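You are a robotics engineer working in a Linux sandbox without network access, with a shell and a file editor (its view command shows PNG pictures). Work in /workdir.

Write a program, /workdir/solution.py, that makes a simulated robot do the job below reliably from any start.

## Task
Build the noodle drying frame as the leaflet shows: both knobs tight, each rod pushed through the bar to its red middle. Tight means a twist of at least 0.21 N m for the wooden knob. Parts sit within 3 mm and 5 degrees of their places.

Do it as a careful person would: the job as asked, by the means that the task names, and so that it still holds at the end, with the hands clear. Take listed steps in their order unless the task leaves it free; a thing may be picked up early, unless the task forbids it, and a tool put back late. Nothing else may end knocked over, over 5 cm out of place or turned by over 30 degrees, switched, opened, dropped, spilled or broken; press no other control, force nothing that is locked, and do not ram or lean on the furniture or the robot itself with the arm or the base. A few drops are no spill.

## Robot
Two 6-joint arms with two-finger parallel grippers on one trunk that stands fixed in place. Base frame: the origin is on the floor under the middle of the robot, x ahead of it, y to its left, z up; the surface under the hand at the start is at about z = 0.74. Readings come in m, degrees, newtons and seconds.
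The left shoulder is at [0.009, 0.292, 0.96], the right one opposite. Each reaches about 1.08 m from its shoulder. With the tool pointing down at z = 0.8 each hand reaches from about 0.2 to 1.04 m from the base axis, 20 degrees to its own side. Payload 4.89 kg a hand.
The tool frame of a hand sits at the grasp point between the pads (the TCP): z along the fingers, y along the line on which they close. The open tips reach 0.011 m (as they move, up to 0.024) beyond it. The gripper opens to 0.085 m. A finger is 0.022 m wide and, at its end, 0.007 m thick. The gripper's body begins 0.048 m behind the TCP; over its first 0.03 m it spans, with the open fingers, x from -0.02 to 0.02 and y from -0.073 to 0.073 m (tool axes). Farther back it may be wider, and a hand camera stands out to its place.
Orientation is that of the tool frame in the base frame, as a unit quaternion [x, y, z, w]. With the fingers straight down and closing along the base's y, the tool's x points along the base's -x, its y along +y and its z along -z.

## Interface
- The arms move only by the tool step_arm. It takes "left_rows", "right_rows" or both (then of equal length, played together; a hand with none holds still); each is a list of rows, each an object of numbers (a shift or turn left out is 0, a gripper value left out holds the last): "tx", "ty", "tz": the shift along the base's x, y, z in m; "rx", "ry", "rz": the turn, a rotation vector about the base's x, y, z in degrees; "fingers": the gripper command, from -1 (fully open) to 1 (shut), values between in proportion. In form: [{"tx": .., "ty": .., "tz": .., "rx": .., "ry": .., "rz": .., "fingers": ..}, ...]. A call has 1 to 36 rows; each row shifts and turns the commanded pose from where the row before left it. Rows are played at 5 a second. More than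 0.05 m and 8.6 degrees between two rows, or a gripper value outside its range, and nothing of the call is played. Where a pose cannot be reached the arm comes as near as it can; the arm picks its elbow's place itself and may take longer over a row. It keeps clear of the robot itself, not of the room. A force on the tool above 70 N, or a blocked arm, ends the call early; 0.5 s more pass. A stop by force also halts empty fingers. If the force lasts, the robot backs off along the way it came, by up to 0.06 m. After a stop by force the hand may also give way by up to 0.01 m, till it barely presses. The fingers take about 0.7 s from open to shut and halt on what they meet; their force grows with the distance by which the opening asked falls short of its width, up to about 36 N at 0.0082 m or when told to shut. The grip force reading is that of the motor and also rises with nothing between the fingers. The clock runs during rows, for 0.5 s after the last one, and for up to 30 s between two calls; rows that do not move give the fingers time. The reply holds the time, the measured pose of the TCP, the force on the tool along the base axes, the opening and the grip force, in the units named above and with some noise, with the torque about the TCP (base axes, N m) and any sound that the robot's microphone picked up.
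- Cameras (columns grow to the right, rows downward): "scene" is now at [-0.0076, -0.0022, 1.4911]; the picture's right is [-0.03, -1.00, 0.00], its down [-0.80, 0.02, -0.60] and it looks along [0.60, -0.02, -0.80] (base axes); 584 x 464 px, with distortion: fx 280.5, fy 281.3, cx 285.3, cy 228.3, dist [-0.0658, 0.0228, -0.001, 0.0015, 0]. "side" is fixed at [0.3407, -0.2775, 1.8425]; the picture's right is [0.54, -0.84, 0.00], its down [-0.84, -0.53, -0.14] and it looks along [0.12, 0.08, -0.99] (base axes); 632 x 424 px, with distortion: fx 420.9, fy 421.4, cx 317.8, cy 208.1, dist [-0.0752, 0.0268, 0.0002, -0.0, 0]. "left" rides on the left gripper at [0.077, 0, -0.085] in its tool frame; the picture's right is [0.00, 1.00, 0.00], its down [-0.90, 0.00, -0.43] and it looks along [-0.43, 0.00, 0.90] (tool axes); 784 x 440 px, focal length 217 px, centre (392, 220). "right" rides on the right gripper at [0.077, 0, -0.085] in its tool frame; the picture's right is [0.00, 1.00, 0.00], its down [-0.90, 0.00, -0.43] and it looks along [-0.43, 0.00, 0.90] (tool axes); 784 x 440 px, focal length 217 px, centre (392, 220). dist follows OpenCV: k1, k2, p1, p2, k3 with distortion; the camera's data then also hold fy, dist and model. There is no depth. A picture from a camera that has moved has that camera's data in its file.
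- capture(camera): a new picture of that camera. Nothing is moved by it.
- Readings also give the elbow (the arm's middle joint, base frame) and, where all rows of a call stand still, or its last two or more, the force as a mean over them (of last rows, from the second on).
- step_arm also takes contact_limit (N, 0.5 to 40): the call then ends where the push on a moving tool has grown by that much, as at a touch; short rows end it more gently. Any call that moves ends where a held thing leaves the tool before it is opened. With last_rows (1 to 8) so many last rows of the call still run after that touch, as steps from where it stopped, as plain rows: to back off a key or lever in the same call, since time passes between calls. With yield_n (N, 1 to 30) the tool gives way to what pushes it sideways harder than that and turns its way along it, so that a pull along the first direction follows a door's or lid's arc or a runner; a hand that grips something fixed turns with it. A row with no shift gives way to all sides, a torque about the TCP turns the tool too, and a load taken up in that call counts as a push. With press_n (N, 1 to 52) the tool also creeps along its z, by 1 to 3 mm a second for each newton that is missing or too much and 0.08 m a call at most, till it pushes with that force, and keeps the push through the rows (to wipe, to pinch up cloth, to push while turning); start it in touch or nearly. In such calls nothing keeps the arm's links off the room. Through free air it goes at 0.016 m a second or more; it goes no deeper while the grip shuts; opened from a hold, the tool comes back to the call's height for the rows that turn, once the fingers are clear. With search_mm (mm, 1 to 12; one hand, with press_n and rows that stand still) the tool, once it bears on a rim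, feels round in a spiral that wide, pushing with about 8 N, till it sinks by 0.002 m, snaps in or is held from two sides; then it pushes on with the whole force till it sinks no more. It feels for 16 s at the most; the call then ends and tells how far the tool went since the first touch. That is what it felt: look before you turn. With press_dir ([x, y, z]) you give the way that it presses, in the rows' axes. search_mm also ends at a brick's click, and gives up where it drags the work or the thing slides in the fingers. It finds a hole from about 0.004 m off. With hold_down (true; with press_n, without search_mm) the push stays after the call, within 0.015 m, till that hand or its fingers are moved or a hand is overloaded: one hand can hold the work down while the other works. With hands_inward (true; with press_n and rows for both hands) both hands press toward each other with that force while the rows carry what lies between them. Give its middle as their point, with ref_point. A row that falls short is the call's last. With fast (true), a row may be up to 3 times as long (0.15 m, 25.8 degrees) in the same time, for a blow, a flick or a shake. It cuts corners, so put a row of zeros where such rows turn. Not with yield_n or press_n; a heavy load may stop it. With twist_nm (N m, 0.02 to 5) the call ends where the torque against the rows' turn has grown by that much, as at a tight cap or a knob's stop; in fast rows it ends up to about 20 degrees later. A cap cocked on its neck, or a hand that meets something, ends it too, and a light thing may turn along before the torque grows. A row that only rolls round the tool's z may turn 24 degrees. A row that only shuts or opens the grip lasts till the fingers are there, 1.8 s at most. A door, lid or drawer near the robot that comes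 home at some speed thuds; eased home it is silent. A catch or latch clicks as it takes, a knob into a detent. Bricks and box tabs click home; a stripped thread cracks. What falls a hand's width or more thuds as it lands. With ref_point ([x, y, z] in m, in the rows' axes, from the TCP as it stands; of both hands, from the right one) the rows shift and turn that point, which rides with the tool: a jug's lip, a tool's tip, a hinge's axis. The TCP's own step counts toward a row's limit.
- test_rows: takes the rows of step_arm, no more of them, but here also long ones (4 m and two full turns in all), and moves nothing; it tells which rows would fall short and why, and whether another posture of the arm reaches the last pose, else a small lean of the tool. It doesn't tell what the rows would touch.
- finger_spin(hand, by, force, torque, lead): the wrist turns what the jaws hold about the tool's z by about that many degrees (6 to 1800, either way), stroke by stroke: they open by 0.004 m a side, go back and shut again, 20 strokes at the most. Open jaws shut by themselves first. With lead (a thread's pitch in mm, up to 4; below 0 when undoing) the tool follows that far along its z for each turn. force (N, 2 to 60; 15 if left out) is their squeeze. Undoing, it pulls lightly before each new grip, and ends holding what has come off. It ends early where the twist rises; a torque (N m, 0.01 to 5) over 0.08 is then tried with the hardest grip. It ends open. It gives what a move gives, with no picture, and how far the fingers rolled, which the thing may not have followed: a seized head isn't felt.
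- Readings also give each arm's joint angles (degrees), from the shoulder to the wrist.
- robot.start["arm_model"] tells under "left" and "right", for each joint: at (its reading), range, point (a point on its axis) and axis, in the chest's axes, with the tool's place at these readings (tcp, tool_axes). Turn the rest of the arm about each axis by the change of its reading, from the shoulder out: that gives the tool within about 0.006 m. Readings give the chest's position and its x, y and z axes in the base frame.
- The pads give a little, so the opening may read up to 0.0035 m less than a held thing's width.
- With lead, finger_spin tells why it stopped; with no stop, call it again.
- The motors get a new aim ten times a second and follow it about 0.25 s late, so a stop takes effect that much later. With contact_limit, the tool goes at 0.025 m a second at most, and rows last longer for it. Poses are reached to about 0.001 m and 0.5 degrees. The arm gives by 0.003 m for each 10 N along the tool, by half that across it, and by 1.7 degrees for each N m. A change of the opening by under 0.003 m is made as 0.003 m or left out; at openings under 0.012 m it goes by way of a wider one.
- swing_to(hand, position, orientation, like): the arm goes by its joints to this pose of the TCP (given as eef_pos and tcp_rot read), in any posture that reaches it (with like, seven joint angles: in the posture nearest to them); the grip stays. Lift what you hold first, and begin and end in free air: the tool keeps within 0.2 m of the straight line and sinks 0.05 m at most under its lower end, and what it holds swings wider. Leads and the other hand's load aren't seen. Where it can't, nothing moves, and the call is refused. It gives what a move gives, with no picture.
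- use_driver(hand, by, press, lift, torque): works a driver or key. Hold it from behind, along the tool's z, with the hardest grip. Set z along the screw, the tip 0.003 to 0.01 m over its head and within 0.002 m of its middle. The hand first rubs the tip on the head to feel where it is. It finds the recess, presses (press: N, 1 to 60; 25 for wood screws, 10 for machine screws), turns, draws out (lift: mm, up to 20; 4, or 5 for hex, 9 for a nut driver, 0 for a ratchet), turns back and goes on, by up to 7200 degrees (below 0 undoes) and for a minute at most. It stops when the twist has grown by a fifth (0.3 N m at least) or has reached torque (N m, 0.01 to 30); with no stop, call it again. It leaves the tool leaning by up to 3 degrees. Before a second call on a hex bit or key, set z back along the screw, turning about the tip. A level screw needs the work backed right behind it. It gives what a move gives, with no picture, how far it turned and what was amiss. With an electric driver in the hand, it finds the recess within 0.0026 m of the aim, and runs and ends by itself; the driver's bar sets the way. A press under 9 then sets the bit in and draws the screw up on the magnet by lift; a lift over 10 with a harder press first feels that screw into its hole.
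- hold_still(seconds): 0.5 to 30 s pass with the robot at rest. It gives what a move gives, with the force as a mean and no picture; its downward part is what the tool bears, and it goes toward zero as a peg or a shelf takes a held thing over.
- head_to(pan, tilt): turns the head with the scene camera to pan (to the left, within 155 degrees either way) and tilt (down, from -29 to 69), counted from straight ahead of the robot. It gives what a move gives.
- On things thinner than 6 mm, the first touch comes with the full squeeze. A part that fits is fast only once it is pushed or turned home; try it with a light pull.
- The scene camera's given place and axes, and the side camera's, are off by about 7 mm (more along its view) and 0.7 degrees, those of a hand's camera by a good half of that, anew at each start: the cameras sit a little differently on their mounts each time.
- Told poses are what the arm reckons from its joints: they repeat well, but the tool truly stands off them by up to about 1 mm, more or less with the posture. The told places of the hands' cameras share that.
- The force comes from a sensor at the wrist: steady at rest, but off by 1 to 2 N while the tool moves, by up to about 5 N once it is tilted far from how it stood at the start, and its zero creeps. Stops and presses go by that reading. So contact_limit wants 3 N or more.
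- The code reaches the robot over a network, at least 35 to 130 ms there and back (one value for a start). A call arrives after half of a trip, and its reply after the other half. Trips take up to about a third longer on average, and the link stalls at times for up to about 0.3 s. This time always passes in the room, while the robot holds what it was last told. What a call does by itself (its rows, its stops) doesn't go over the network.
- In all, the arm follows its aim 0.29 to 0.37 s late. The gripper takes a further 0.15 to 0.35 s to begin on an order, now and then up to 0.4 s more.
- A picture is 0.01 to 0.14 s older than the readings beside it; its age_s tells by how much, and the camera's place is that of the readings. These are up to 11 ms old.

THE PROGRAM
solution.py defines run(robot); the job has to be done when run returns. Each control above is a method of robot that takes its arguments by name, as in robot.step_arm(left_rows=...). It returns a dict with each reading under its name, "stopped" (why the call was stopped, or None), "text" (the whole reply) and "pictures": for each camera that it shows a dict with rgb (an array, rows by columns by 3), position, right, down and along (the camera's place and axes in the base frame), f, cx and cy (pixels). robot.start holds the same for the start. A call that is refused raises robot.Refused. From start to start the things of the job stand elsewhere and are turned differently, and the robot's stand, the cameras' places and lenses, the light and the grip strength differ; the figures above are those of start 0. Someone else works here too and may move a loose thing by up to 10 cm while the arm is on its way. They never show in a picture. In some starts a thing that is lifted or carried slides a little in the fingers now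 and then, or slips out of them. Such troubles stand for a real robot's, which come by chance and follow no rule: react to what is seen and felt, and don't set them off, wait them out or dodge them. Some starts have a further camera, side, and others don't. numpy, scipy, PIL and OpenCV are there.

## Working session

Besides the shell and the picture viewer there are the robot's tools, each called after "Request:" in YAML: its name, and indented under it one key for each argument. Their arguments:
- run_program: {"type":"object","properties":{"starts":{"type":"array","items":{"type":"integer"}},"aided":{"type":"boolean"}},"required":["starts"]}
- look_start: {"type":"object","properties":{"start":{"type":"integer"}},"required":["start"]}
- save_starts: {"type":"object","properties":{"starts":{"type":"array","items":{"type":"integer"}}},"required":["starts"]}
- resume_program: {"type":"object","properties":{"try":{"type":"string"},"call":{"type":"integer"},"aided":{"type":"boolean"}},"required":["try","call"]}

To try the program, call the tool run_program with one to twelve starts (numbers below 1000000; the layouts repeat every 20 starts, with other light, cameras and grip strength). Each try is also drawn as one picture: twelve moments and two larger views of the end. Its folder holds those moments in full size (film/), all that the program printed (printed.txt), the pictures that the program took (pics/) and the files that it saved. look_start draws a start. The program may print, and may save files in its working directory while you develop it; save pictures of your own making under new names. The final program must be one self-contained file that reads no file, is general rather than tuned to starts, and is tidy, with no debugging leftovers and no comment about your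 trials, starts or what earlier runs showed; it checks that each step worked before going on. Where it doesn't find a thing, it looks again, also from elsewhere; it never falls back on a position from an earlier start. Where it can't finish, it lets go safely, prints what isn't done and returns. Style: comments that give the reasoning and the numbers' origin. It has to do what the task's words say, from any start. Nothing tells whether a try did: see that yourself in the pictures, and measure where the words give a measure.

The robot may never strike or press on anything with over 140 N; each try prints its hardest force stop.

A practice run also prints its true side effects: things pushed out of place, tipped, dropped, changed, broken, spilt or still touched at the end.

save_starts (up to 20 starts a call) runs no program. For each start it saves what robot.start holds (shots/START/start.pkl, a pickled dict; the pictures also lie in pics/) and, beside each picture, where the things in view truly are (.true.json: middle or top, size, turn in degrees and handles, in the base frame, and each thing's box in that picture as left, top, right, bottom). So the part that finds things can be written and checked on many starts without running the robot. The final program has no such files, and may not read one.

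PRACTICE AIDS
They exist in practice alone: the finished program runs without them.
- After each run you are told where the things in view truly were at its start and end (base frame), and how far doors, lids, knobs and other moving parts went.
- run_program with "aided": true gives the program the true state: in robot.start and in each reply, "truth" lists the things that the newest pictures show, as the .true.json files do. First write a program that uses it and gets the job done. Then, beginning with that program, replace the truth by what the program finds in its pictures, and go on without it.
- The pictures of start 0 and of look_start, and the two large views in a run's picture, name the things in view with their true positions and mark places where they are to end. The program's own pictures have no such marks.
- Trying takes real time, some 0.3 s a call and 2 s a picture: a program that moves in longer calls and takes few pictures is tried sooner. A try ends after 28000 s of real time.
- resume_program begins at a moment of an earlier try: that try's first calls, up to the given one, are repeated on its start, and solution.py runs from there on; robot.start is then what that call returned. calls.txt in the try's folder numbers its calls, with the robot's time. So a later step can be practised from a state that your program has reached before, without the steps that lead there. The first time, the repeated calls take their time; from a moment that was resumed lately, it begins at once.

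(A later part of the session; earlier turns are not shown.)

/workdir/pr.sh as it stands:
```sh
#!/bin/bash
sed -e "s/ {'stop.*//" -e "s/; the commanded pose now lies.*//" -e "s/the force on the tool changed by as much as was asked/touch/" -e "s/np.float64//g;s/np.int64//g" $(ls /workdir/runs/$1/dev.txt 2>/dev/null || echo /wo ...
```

Request:
run_program:
  starts: [400,402,403,406,409,410,413,414,415,416,417,418]

```text
start 400: the program ran to its end; ended at 1036 s after 394 calls; force stops 0; side effects: none; picture: runs/020_start400/film.png
truly, at the start (base frame, m): frame post middle [0.539, 0.31, 0.766], turned -90.0 degrees; frame post middle [0.539, 0.235, 0.766], turned -90.0 degrees; holed bar middle [0.65, -0.05, 0.768], turned -90.0 degrees; drying rod middle [0.55, -0.268, 0.771], turned -90.0 degrees; drying rod middle [0.55, -0.303, 0.771], turned -90.0 degrees; drying rod middle [0.55, -0.338, 0.771], turned -90.0 degrees; drying rod middle [0.55, -0.373, 0.771], turned -90.0 degrees; drying rod middle [0.55, -0.408, 0.771], turned -90.0 degrees; drying rod middle [0.55, -0.443, 0.771], turned -90.0 degrees; wooden knob middle [0.392, 0.119, 0.769], turned -152.0 degrees; wooden knob middle [0.706, 0.13, 0.769], turned 92.0 degrees; frame base middle [0.505, -0.05, 0.767], turned -90.0 degrees; noodle frame board middle [0.55, -0.05, 0.755], turned -90.0 degrees; noodle drying frame leaflet middle [0.918, -0.294, 0.873], turned -77.0 degrees
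truly, at the end (base frame, m): frame post middle [0.505, 0.09, 0.884], turned -92.0 degrees; frame post middle [0.505, -0.19, 0.884], turned -91.0 degrees; holed bar middle [0.505, -0.05, 0.984], turned -90.0 degrees; drying rod middle [0.505, 0.05, 0.983], turned -90.0 degrees; drying rod middle [0.505, 0.01, 0.983], turned -90.0 degrees; drying rod middle [0.505, -0.03, 0.983], turned -90.0 degrees; drying rod middle [0.505, -0.07, 0.983], turned -90.0 degrees; drying rod middle [0.505, -0.11, 0.983], turned -90.0 degrees; drying rod middle [0.505, -0.151, 0.983], turned -90.0 degrees; wooden knob middle [0.505, -0.19, 1.013], turned 124.0 degrees; wooden knob middle [0.505, 0.09, 1.013], turned 103.0 degrees
the frame is built

start 402: the program ran to its end; ended at 1080 s after 398 calls; force stops 0; side effects: none; picture: runs/020_start402/film.png
truly, at the start (base frame, m): frame post middle [0.539, 0.31, 0.766], turned -90.0 degrees; frame post middle [0.539, 0.235, 0.766], turned -90.0 degrees; holed bar middle [0.689, -0.069, 0.768], turned -81.0 degrees; drying rod middle [0.55, -0.268, 0.771], turned -90.0 degrees; drying rod middle [0.55, -0.303, 0.771], turned -90.0 degrees; drying rod middle [0.55, -0.338, 0.771], turned -90.0 degrees; drying rod middle [0.55, -0.373, 0.771], turned -90.0 degrees; drying rod middle [0.55, -0.408, 0.771], turned -90.0 degrees; drying rod middle [0.55, -0.443, 0.771], turned -90.0 degrees; wooden knob middle [0.457, 0.364, 0.769], turned -65.0 degrees; wooden knob middle [0.607, -0.063, 0.769], turned -94.0 degrees; noodle drying frame leaflet middle [0.869, -0.372, 0.873], turned -88.0 degrees; frame base middle [0.505, -0.05, 0.767], turned -90.0 degrees; noodle frame board middle [0.55, -0.05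, 0.755], turned -90.0 degrees
truly, at the end (base frame, m): frame post middle [0.505, 0.09, 0.884], turned -92.0 degrees; frame post middle [0.505, -0.19, 0.884], turned -91.0 degrees; holed bar middle [0.505, -0.05, 0.984], turned -90.0 degrees; drying rod middle [0.506, 0.05, 0.983], turned -90.0 degrees; drying rod middle [0.505, 0.01, 0.983], turned -90.0 degrees; drying rod middle [0.505, -0.03, 0.983], turned -90.0 degrees; drying rod middle [0.505, -0.07, 0.983], turned -90.0 degrees; drying rod middle [0.505, -0.11, 0.983], turned -90.0 degrees; drying rod middle [0.505, -0.15, 0.983], turned -90.0 degrees; wooden knob middle [0.505, 0.09, 1.013], turned -112.0 degrees; wooden knob middle [0.505, -0.19, 1.013], turned -83.0 degrees
the frame is built

start 403: the program ran to its end; ended at 1156 s after 403 calls; force stops 0; side effects: none; picture: runs/020_start403/film.png
truly, at the start (base frame, m): frame post middle [0.489, 0.41, 0.766], turned -90.0 degrees; frame post middle [0.489, 0.335, 0.766], turned -90.0 degrees; holed bar middle [0.6, 0.05, 0.768], turned -90.0 degrees; drying rod middle [0.5, -0.168, 0.771], turned -90.0 degrees; drying rod middle [0.5, -0.203, 0.771], turned -90.0 degrees; drying rod middle [0.5, -0.238, 0.771], turned -90.0 degrees; drying rod middle [0.5, -0.273, 0.771], turned -90.0 degrees; drying rod middle [0.5, -0.308, 0.771], turned -90.0 degrees; drying rod middle [0.5, -0.343, 0.771], turned -90.0 degrees; wooden knob middle [0.38, 0.265, 0.769], turned 92.0 degrees; wooden knob middle [0.557, 0.464, 0.769], turned 86.0 degrees; noodle drying frame leaflet middle [0.866, -0.192, 0.873], turned -82.0 degrees; noodle frame board middle [0.5, 0.05, 0.755], turned -90.0 degrees; frame base middle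 [0.455, 0.05, 0.767], turned -90.0 degrees
truly, at the end (base frame, m): frame post middle [0.455, 0.19, 0.884], turned -92.0 degrees; frame post middle [0.455, -0.09, 0.884], turned -92.0 degrees; holed bar middle [0.455, 0.05, 0.984], turned -90.0 degrees; drying rod middle [0.456, 0.15, 0.983], turned -90.0 degrees; drying rod middle [0.455, 0.11, 0.983], turned -90.0 degrees; drying rod middle [0.456, 0.07, 0.983], turned -90.0 degrees; drying rod middle [0.455, 0.03, 0.983], turned -90.0 degrees; drying rod middle [0.456, -0.01, 0.983], turned -90.0 degrees; drying rod middle [0.455, -0.05, 0.983], turned -90.0 degrees; wooden knob middle [0.455, -0.09, 1.013], turned 9.0 degrees; wooden knob middle [0.455, 0.19, 1.013], turned 35.0 degrees
the frame is built

start 406: the program ran to its end; ended at 1172 s after 451 calls; force stops 0; side effects: none; picture: runs/020_start406/film.png
truly, at the start (base frame, m): frame post middle [0.489, 0.31, 0.766], turned -90.0 degrees; frame post middle [0.489, 0.235, 0.766], turned -90.0 degrees; holed bar middle [0.624, -0.072, 0.768], turned -79.0 degrees; drying rod middle [0.5, -0.268, 0.771], turned -90.0 degrees; drying rod middle [0.5, -0.303, 0.771], turned -90.0 degrees; drying rod middle [0.5, -0.338, 0.771], turned -90.0 degrees; drying rod middle [0.5, -0.373, 0.771], turned -90.0 degrees; drying rod middle [0.5, -0.408, 0.771], turned -90.0 degrees; drying rod middle [0.5, -0.443, 0.771], turned -90.0 degrees; wooden knob middle [0.427, 0.384, 0.756], turned 130.0 degrees; wooden knob middle [0.348, -0.026, 0.769], turned -61.0 degrees; frame base middle [0.455, -0.05, 0.767], turned -90.0 degrees; noodle frame board middle [0.5, -0.05, 0.755], turned -90.0 degrees; noodle drying frame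 leaflet middle [0.842, -0.306, 0.873], turned -74.0 degrees
truly, at the end (base frame, m): frame post middle [0.455, 0.09, 0.884], turned -92.0 degrees; frame post middle [0.455, -0.189, 0.884], turned -91.0 degrees; holed bar middle [0.455, -0.05, 0.984], turned -90.0 degrees; drying rod middle [0.455, 0.05, 0.983], turned -90.0 degrees; drying rod middle [0.454, 0.01, 0.983], turned -90.0 degrees; drying rod middle [0.455, -0.03, 0.983], turned -90.0 degrees; drying rod middle [0.454, -0.07, 0.983], turned -90.0 degrees; drying rod middle [0.455, -0.109, 0.983], turned -90.0 degrees; drying rod middle [0.455, -0.149, 0.983], turned -90.0 degrees; wooden knob middle [0.455, 0.09, 1.013], turned 50.0 degrees; wooden knob middle [0.455, -0.189, 1.013], turned -50.0 degrees
the post has slipped out of the fingers
the frame is built

start 409: the program ran to its end; ended at 1088 s after 405 calls; force stops 0; side effects: none; picture: runs/020_start409/film.png
truly, at the start (base frame, m): frame post middle [0.539, 0.41, 0.766], turned -90.0 degrees; frame post middle [0.539, 0.335, 0.766], turned -90.0 degrees; holed bar middle [0.691, 0.067, 0.768], turned -79.0 degrees; drying rod middle [0.55, -0.168, 0.771], turned -90.0 degrees; drying rod middle [0.55, -0.203, 0.771], turned -90.0 degrees; drying rod middle [0.55, -0.238, 0.771], turned -90.0 degrees; drying rod middle [0.55, -0.273, 0.771], turned -90.0 degrees; drying rod middle [0.55, -0.308, 0.771], turned -90.0 degrees; drying rod middle [0.55, -0.343, 0.771], turned -90.0 degrees; wooden knob middle [0.604, 0.017, 0.769], turned -170.0 degrees; wooden knob middle [0.479, 0.281, 0.769], turned 124.0 degrees; noodle drying frame leaflet middle [0.888, -0.223, 0.873], turned -79.0 degrees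; frame base middle [0.505, 0.05, 0.767], turned -90.0 degrees; noodle frame board middle [0.55, 0.05, 0.755], turned -90.0 degrees
truly, at the end (base frame, m): frame post middle [0.505, 0.19, 0.884], turned -92.0 degrees; frame post middle [0.505, -0.09, 0.884], turned -91.0 degrees; holed bar middle [0.505, 0.05, 0.984], turned -90.0 degrees; drying rod middle [0.505, 0.15, 0.983], turned -90.0 degrees; drying rod middle [0.505, 0.11, 0.983], turned -90.0 degrees; drying rod middle [0.505, 0.07, 0.983], turned -90.0 degrees; drying rod middle [0.505, 0.03, 0.983], turned -90.0 degrees; drying rod middle [0.505, -0.01, 0.983], turned -90.0 degrees; drying rod middle [0.505, -0.05, 0.983], turned -90.0 degrees; wooden knob middle [0.505, -0.09, 1.013], turned -50.0 degrees; wooden knob middle [0.505, 0.19, 1.013], turned 65.0 degrees
the post has slipped out of the fingers
the frame is built

start 410: the program ran to its end; ended at 1043 s after 388 calls; force stops 0; side effects: none; picture: runs/020_start410/film.png
truly, at the start (base frame, m): frame post middle [0.489, 0.36, 0.766], turned -90.0 degrees; frame post middle [0.489, 0.285, 0.766], turned -90.0 degrees; holed bar middle [0.617, 0.016, 0.768], turned -86.0 degrees; drying rod middle [0.5, -0.218, 0.771], turned -90.0 degrees; drying rod middle [0.5, -0.253, 0.771], turned -90.0 degrees; drying rod middle [0.5, -0.288, 0.771], turned -90.0 degrees; drying rod middle [0.5, -0.323, 0.771], turned -90.0 degrees; drying rod middle [0.5, -0.358, 0.771], turned -90.0 degrees; drying rod middle [0.5, -0.393, 0.771], turned -90.0 degrees; wooden knob middle [0.342, 0.23, 0.769], turned -85.0 degrees; wooden knob middle [0.553, 0.22, 0.769], turned -64.0 degrees; noodle drying frame leaflet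 middle [0.814, -0.271, 0.873], turned -100.0 degrees; frame base middle [0.455, 0.0, 0.767], turned -90.0 degrees; noodle frame board middle [0.5, 0.0, 0.755], turned -90.0 degrees
truly, at the end (base frame, m): frame post middle [0.455, 0.14, 0.884], turned -92.0 degrees; frame post middle [0.455, -0.14, 0.884], turned -92.0 degrees; holed bar middle [0.455, 0.0, 0.984], turned -90.0 degrees; drying rod middle [0.456, 0.1, 0.983], turned -90.0 degrees; drying rod middle [0.455, 0.06, 0.983], turned -90.0 degrees; drying rod middle [0.455, 0.02, 0.983], turned -90.0 degrees; drying rod middle [0.455, -0.02, 0.983], turned -90.0 degrees; drying rod middle [0.455, -0.06, 0.983], turned -90.0 degrees; drying rod middle [0.454, -0.1, 0.983], turned -90.0 degrees; wooden knob middle [0.455, 0.14, 1.013], turned -154.0 degrees; wooden knob middle [0.455, -0.14, 1.013], turned -170.0 degrees
the frame is built

start 413: the program ran to its end; ended at 1090 s after 397 calls; force stops 0; side effects: none; picture: runs/020_start413/film.png
truly, at the start (base frame, m): frame post middle [0.539, 0.31, 0.766], turned -90.0 degrees; frame post middle [0.539, 0.235, 0.766], turned -90.0 degrees; holed bar middle [0.65, -0.05, 0.768], turned -90.0 degrees; drying rod middle [0.55, -0.268, 0.771], turned -90.0 degrees; drying rod middle [0.55, -0.303, 0.771], turned -90.0 degrees; drying rod middle [0.55, -0.338, 0.771], turned -90.0 degrees; drying rod middle [0.55, -0.373, 0.771], turned -90.0 degrees; drying rod middle [0.55, -0.408, 0.771], turned -90.0 degrees; drying rod middle [0.55, -0.443, 0.771], turned -90.0 degrees; wooden knob middle [0.401, 0.101, 0.769], turned -141.0 degrees; wooden knob middle [0.611, 0.361, 0.769], turned -102.0 degrees; noodle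 drying frame leaflet middle [0.836, -0.381, 0.873], turned -89.0 degrees; frame base middle [0.505, -0.05, 0.767], turned -90.0 degrees; noodle frame board middle [0.55, -0.05, 0.755], turned -90.0 degrees
truly, at the end (base frame, m): frame post middle [0.505, 0.09, 0.884], turned -92.0 degrees; frame post middle [0.505, -0.19, 0.884], turned -91.0 degrees; holed bar middle [0.505, -0.05, 0.984], turned -90.0 degrees; drying rod middle [0.506, 0.05, 0.983], turned -90.0 degrees; drying rod middle [0.506, 0.01, 0.983], turned -90.0 degrees; drying rod middle [0.506, -0.03, 0.983], turned -90.0 degrees; drying rod middle [0.505, -0.07, 0.983], turned -90.0 degrees; drying rod middle [0.506, -0.11, 0.983], turned -90.0 degrees; drying rod middle [0.505, -0.15, 0.983], turned -90.0 degrees; wooden knob middle [0.505, -0.19, 1.013], turned 141.0 degrees; wooden knob middle [0.505, 0.09, 1.013], turned -175.0 degrees
the frame is built

start 414: the program ran to its end; ended at 1112 s after 413 calls; force stops 0; side effects: none; picture: runs/020_start414/film.png
truly, at the start (base frame, m): frame post middle [0.489, 0.41, 0.766], turned -90.0 degrees; frame post middle [0.489, 0.335, 0.766], turned -90.0 degrees; holed bar middle [0.6, 0.05, 0.768], turned -90.0 degrees; drying rod middle [0.5, -0.168, 0.771], turned -90.0 degrees; drying rod middle [0.5, -0.203, 0.771], turned -90.0 degrees; drying rod middle [0.5, -0.238, 0.771], turned -90.0 degrees; drying rod middle [0.5, -0.273, 0.771], turned -90.0 degrees; drying rod middle [0.5, -0.308, 0.771], turned -90.0 degrees; drying rod middle [0.5, -0.343, 0.771], turned -90.0 degrees; wooden knob middle [0.353, 0.18, 0.769], turned 133.0 degrees; wooden knob middle [0.49, 0.27, 0.769], turned -19.0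 degrees; noodle drying frame leaflet middle [0.773, -0.192, 0.873], turned -90.0 degrees; frame base middle [0.455, 0.05, 0.767], turned -90.0 degrees; noodle frame board middle [0.5, 0.05, 0.755], turned -90.0 degrees
truly, at the end (base frame, m): frame post middle [0.455, 0.189, 0.884], turned -92.0 degrees; frame post middle [0.455, -0.09, 0.884], turned -91.0 degrees; holed bar middle [0.455, 0.05, 0.984], turned -90.0 degrees; drying rod middle [0.455, 0.15, 0.983], turned -90.0 degrees; drying rod middle [0.455, 0.11, 0.983], turned -90.0 degrees; drying rod middle [0.455, 0.07, 0.983], turned -90.0 degrees; drying rod middle [0.455, 0.03, 0.983], turned -90.0 degrees; drying rod middle [0.455, -0.01, 0.983], turned -90.0 degrees; drying rod middle [0.455, -0.05, 0.983], turned -90.0 degrees; wooden knob middle [0.455, -0.09, 1.013], turned 79.0 degrees; wooden knob middle [0.455, 0.189, 1.013], turned -69.0 degrees; noodle drying frame leaflet middle [0.773, -0.192, 0.873], turned -90.0 degrees
the post has slipped out of the fingers
the frame is built

start 415: the program ran to its end; ended at 1059 s after 397 calls; force stops 0; side effects: none; picture: runs/020_start415/film.png
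truly, at the start (base frame, m): frame post middle [0.489, 0.41, 0.766], turned -90.0 degrees; frame post middle [0.489, 0.335, 0.766], turned -90.0 degrees; holed bar middle [0.602, 0.077, 0.768], turned 97.0 degrees; drying rod middle [0.5, -0.168, 0.771], turned -90.0 degrees; drying rod middle [0.5, -0.203, 0.771], turned -90.0 degrees; drying rod middle [0.5, -0.238, 0.771], turned -90.0 degrees; drying rod middle [0.5, -0.273, 0.771], turned -90.0 degrees; drying rod middle [0.5, -0.308, 0.771], turned -90.0 degrees; drying rod middle [0.5, -0.343, 0.771], turned -90.0 degrees; wooden knob middle [0.477, 0.258, 0.769], turned -109.0 degrees; wooden knob middle [0.526, 0.483, 0.757], turned -149.0 degrees; noodle drying frame leaflet middle [0.839, -0.189, 0.873], turned -107.0 degrees; frame base middle [0.455, 0.05, 0.767], turned -90.0 degrees; noodle frame board middle [0.5, 0.05, 0.755], turned -90.0 degrees
truly, at the end (base frame, m): frame post middle [0.455, 0.19, 0.884], turned -92.0 degrees; frame post middle [0.455, -0.09, 0.884], turned -92.0 degrees; holed bar middle [0.455, 0.05, 0.984], turned 90.0 degrees; drying rod middle [0.455, 0.15, 0.983], turned -90.0 degrees; drying rod middle [0.456, 0.11, 0.983], turned -90.0 degrees; drying rod middle [0.455, 0.07, 0.983], turned -90.0 degrees; drying rod middle [0.455, 0.03, 0.983], turned -90.0 degrees; drying rod middle [0.454, -0.01, 0.983], turned -90.0 degrees; drying rod middle [0.454, -0.05, 0.983], turned -90.0 degrees; wooden knob middle [0.455, -0.09, 1.013], turned 177.0 degrees; wooden knob middle [0.455, 0.19, 1.013], turned 136.0 degrees
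the frame is built

start 416: the program ran to its end; ended at 1075 s after 403 calls; force stops 0; side effects: none; picture: runs/020_start416/film.png
truly, at the start (base frame, m): frame post middle [0.539, 0.51, 0.766], turned -90.0 degrees; frame post middle [0.539, 0.435, 0.766], turned -90.0 degrees; holed bar middle [0.665, 0.143, 0.768], turned -90.0 degrees; drying rod middle [0.55, -0.068, 0.771], turned -90.0 degrees; drying rod middle [0.55, -0.103, 0.771], turned -90.0 degrees; drying rod middle [0.55, -0.138, 0.771], turned -90.0 degrees; drying rod middle [0.55, -0.173, 0.771], turned -90.0 degrees; drying rod middle [0.55, -0.208, 0.771], turned -90.0 degrees; drying rod middle [0.55, -0.243, 0.771], turned -90.0 degrees; wooden knob middle [0.395, 0.312, 0.769], turned 81.0 degrees; wooden knob middle [0.656, 0.359, 0.769], turned 61.0 degrees; noodle drying frame leaflet middle [0.873, -0.134, 0.873], turned -102.0 degrees; frame base middle [0.505, 0.15, 0.767], turned -90.0 degrees; noodle frame board middle [0.55, 0.15, 0.755], turned -90.0 degrees
truly, at the end (base frame, m): frame post middle [0.506, 0.289, 0.884], turned -92.0 degrees; frame post middle [0.505, 0.009, 0.884], turned -92.0 degrees; holed bar middle [0.505, 0.149, 0.984], turned -90.0 degrees; drying rod middle [0.506, 0.249, 0.983], turned -90.0 degrees; drying rod middle [0.506, 0.209, 0.983], turned -90.0 degrees; drying rod middle [0.506, 0.169, 0.983], turned -90.0 degrees; drying rod middle [0.505, 0.129, 0.983], turned -90.0 degrees; drying rod middle [0.505, 0.089, 0.983], turned -90.0 degrees; drying rod middle [0.505, 0.049, 0.983], turned -90.0 degrees; wooden knob middle [0.505, 0.009, 1.013], turned 7.0 degrees; wooden knob middle [0.506, 0.289, 1.013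], turned -3.0 degrees
the bar has slipped out of the fingers
the frame is built

start 417: the program ran to its end; ended at 1122 s after 423 calls; force stops 0; side effects: none; picture: runs/020_start417/film.png
truly, at the start (base frame, m): frame post middle [0.539, 0.41, 0.766], turned -90.0 degrees; frame post middle [0.539, 0.335, 0.766], turned -90.0 degrees; holed bar middle [0.666, 0.033, 0.768], turned 88.0 degrees; drying rod middle [0.55, -0.168, 0.771], turned -90.0 degrees; drying rod middle [0.55, -0.203, 0.771], turned -90.0 degrees; drying rod middle [0.55, -0.238, 0.771], turned -90.0 degrees; drying rod middle [0.55, -0.273, 0.771], turned -90.0 degrees; drying rod middle [0.55, -0.308, 0.771], turned -90.0 degrees; drying rod middle [0.55, -0.343, 0.771], turned -90.0 degrees; wooden knob middle [0.8, 0.099, 0.755], turned -83.0 degrees; wooden knob middle [0.646, 0.27, 0.769], turned 16.0 degrees; frame base middle [0.505, 0.05, 0.767], turned -90.0 degrees; noodle frame board middle [0.55, 0.05, 0.755], turned -90.0 degrees; noodle drying frame leaflet middle [0.857, -0.192, 0.873], turned -86.0 degrees
truly, at the end (base frame, m): frame post middle [0.506, 0.19, 0.884], turned -92.0 degrees; frame post middle [0.505, -0.09, 0.884], turned -92.0 degrees; holed bar middle [0.505, 0.05, 0.984], turned 90.0 degrees; drying rod middle [0.505, 0.151, 0.983], turned -90.0 degrees; drying rod middle [0.506, 0.11, 0.983], turned -90.0 degrees; drying rod middle [0.505, 0.07, 0.983], turned -90.0 degrees; drying rod middle [0.505, 0.03, 0.983], turned -90.0 degrees; drying rod middle [0.506, -0.01, 0.983], turned -90.0 degrees; drying rod middle [0.505, -0.05, 0.983], turned -90.0 degrees; wooden knob middle [0.506, 0.19, 1.013], turned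 -177.0 degrees; wooden knob middle [0.505, -0.09, 1.013], turned -80.0 degrees
the frame is built

start 418: the program ran to its end; ended at 1089 s after 381 calls; force stops 0; side effects: none; picture: runs/020_start418/film.png
truly, at the start (base frame, m): frame post middle [0.539, 0.41, 0.766], turned -90.0 degrees; frame post middle [0.539, 0.335, 0.766], turned -90.0 degrees; holed bar middle [0.633, 0.065, 0.768], turned 100.0 degrees; drying rod middle [0.55, -0.168, 0.771], turned -90.0 degrees; drying rod middle [0.55, -0.203, 0.771], turned -90.0 degrees; drying rod middle [0.55, -0.238, 0.771], turned -90.0 degrees; drying rod middle [0.55, -0.273, 0.771], turned -90.0 degrees; drying rod middle [0.55, -0.308, 0.771], turned -90.0 degrees; drying rod middle [0.55, -0.343, 0.771], turned -90.0 degrees; wooden knob middle [0.517, 0.26, 0.769], turned 111.0 degrees; wooden knob middle [0.448, 0.268, 0.769], turned 75.0 degrees; frame base middle [0.505, 0.05, 0.767], turned -90.0 degrees; noodle frame board middle [0.55, 0.05, 0.755], turned -90.0 degrees; noodle drying frame leaflet middle [0.845, -0.156, 0.873], turned -93.0 degrees
truly, at the end (base frame, m): frame post middle [0.505, 0.19, 0.884], turned -92.0 degrees; frame post middle [0.503, -0.09, 0.884], turned -92.0 degrees; holed bar middle [0.504, 0.051, 0.984], turned 90.0 degrees; drying rod middle [0.505, 0.151, 0.983], turned -90.0 degrees; drying rod middle [0.504, 0.111, 0.983], turned -90.0 degrees; drying rod middle [0.505, 0.071, 0.983], turned -90.0 degrees; drying rod middle [0.504, 0.031, 0.983], turned -90.0 degrees; drying rod middle [0.504, -0.009, 0.983], turned -90.0 degrees; drying rod middle [0.503, -0.049, 0.983], turned -90.0 degrees; wooden knob middle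 [0.503, -0.09, 1.013], turned 22.0 degrees; wooden knob middle [0.505, 0.19, 1.013], turned 9.0 degrees
the frame is built
```

```bash
cd /workdir && cmp solution.py tmp/final_020.py && echo "solution.py == final_020" && ls runs/020_start406 && cat odd.sh && ./odd.sh 020 2>&1 | cut -c1-200 | head -60; head -5 runs/020_start406/calls.txt | cut -c1-200; for r in runs/020_*; do echo $r $(grep -c finger_spin $r/calls.txt) "|" $(tr '\n' ';' < $r/printed.txt); done
```

```text
solution.py == final_020
calls.txt
film
film.png
pics
printed.txt
solution.py
#!/bin/bash
# the unusual lines of each try of a run
for d in /workdir/runs/$1_*; do r=$(basename $d); echo "=== $r"; /workdir/pr.sh $r 150 | grep -v "look l\|look r\|===\|pick rod\|pick post\|pick bar\|forces\|^   [a-z]* 0\.[89]\|^   [a-z]* 1\.\|: touch\|finger_spin stopped: None\|^table\|base m0.[789]"; done
=== 020_start400
the frame is built
=== 020_start402
the frame is built
=== 020_start403
the frame is built
=== 020_start406
the post has slipped out of the fingers
the frame is built
=== 020_start409
the post has slipped out of the fingers
the frame is built
=== 020_start410
the frame is built
=== 020_start413
the frame is built
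=== 020_start414
the post has slipped out of the fingers
the frame is built
=== 020_start415
the frame is built
=== 020_start416
the bar has slipped out of the fingers
the frame is built
=== 020_start417
the frame is built
=== 020_start418
the frame is built
1 0.1 s capture
2 2.4 s step_arm
3 4.6 s step_arm
4 7.1 s step_arm
5 7.2 s capture
runs/020_start400 6 | the frame is built;
runs/020_start402 6 | the frame is built;
runs/020_start403 8 | the frame is built;
runs/020_start406 7 | the post has slipped out of the fingers;the frame is built;
runs/020_start409 6 | the post has slipped out of the fingers;the frame is built;
runs/020_start410 6 | the frame is built;
runs/020_start413 6 | the frame is built;
runs/020_start414 7 | the post has slipped out of the fingers;the frame is built;
runs/020_start415 6 | the frame is built;
runs/020_start416 7 | the bar has slipped out of the fingers;the frame is built;
runs/020_start417 6 | the frame is built;
runs/020_start418 6 | the frame is built;
```

View /workdir/runs/020_start406/film.png

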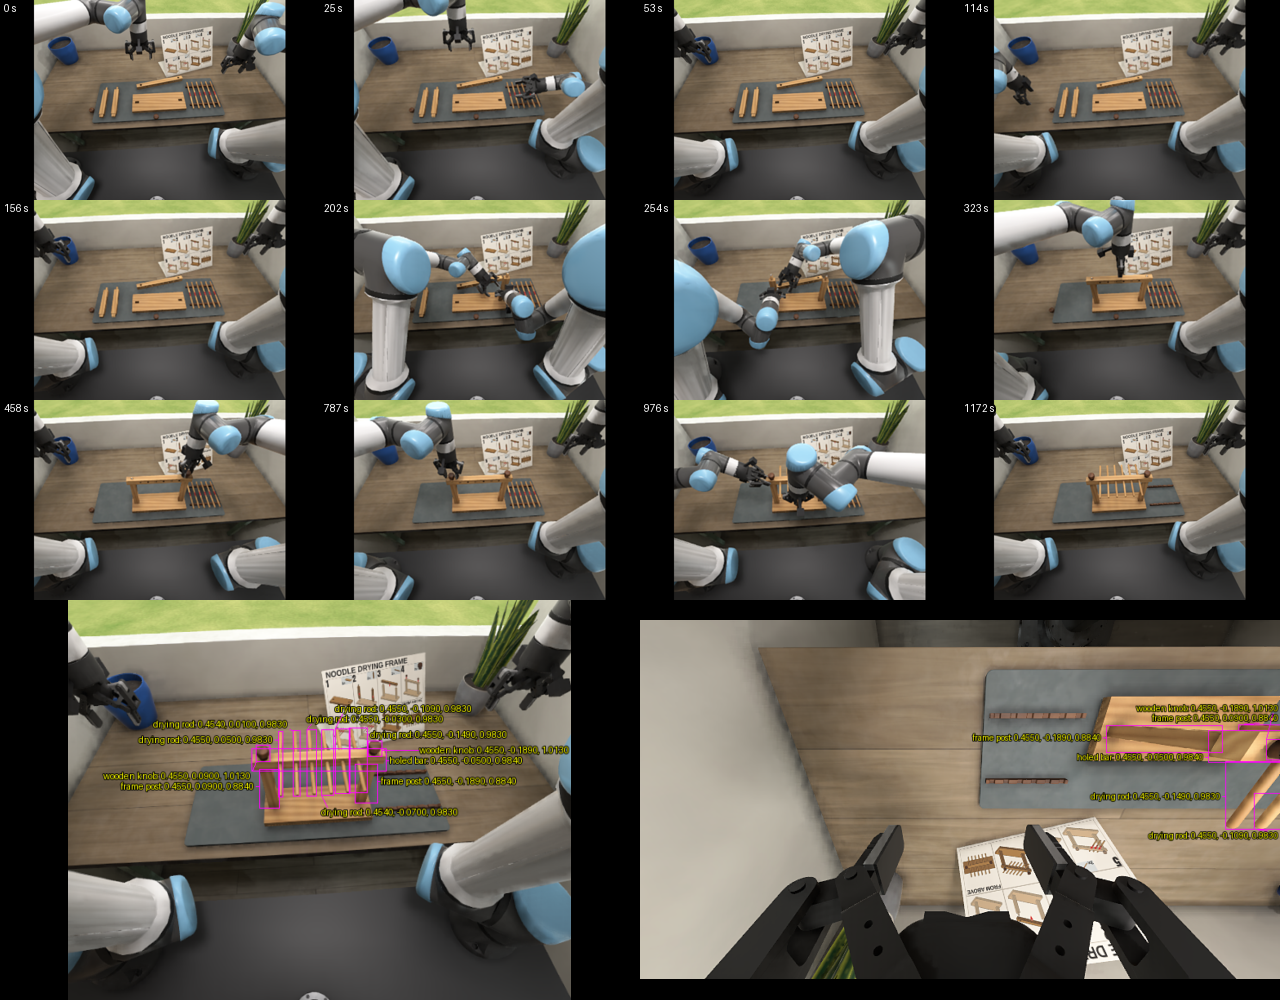

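View /workdir/runs/020_start418/film.png

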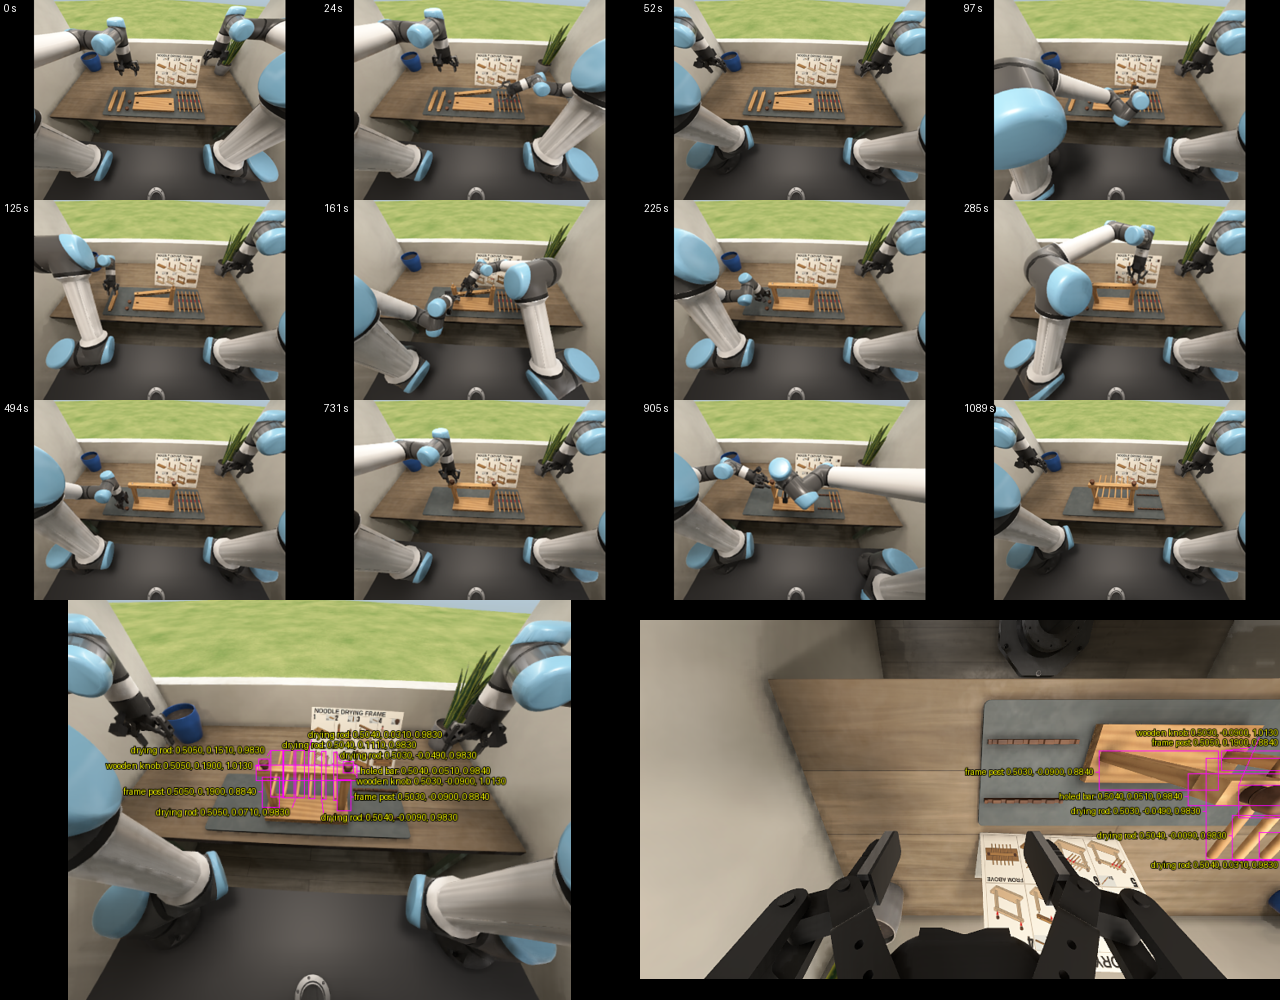

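```bash
cd /workdir && for s in 403 406 414 416 418; do echo "== $s: $(grep finger_spin runs/020_start$s/calls.txt | awk '{printf "#%s@%ss ", $1, $2}')"; done; cmp solution.py runs/020_start418/solution.py && echo "tried file == solution.py"; awk 'length>100' solution.py | wc -l; grep -n "print(" solution.py; grep -niE "trial|earlier run|debug|todo|start [0-9]" solution.py
```

```text
== 403: #134@361.5s #136@417.3s #138@481.4s #140@512.8s #178@638.6s #180@695.1s #182@750.8s #184@791.3s 
== 406: #183@458.4s #185@513.6s #187@553.6s #223@678.8s #225@732.5s #227@787.5s #229@818.2s 
== 414: #152@384.3s #154@439.1s #156@502.2s #188@624.8s #190@680.1s #192@736.2s #194@749.9s 
== 416: #147@376.8s #149@431.4s #151@485.1s #184@605.5s #186@659.8s #188@714.7s #190@729.1s 
== 418: #128@355.2s #130@413.6s #132@468.7s #164@597.3s #166@655.9s #168@731.4s 
tried file == solution.py
0
1631:                print(trouble)
2004:                print(f'on leaving: {trouble}')
2012:        print(f'given up: {error!r}')
2015:    print(f'not done: {undone}' if undone else 'the frame is built')
```

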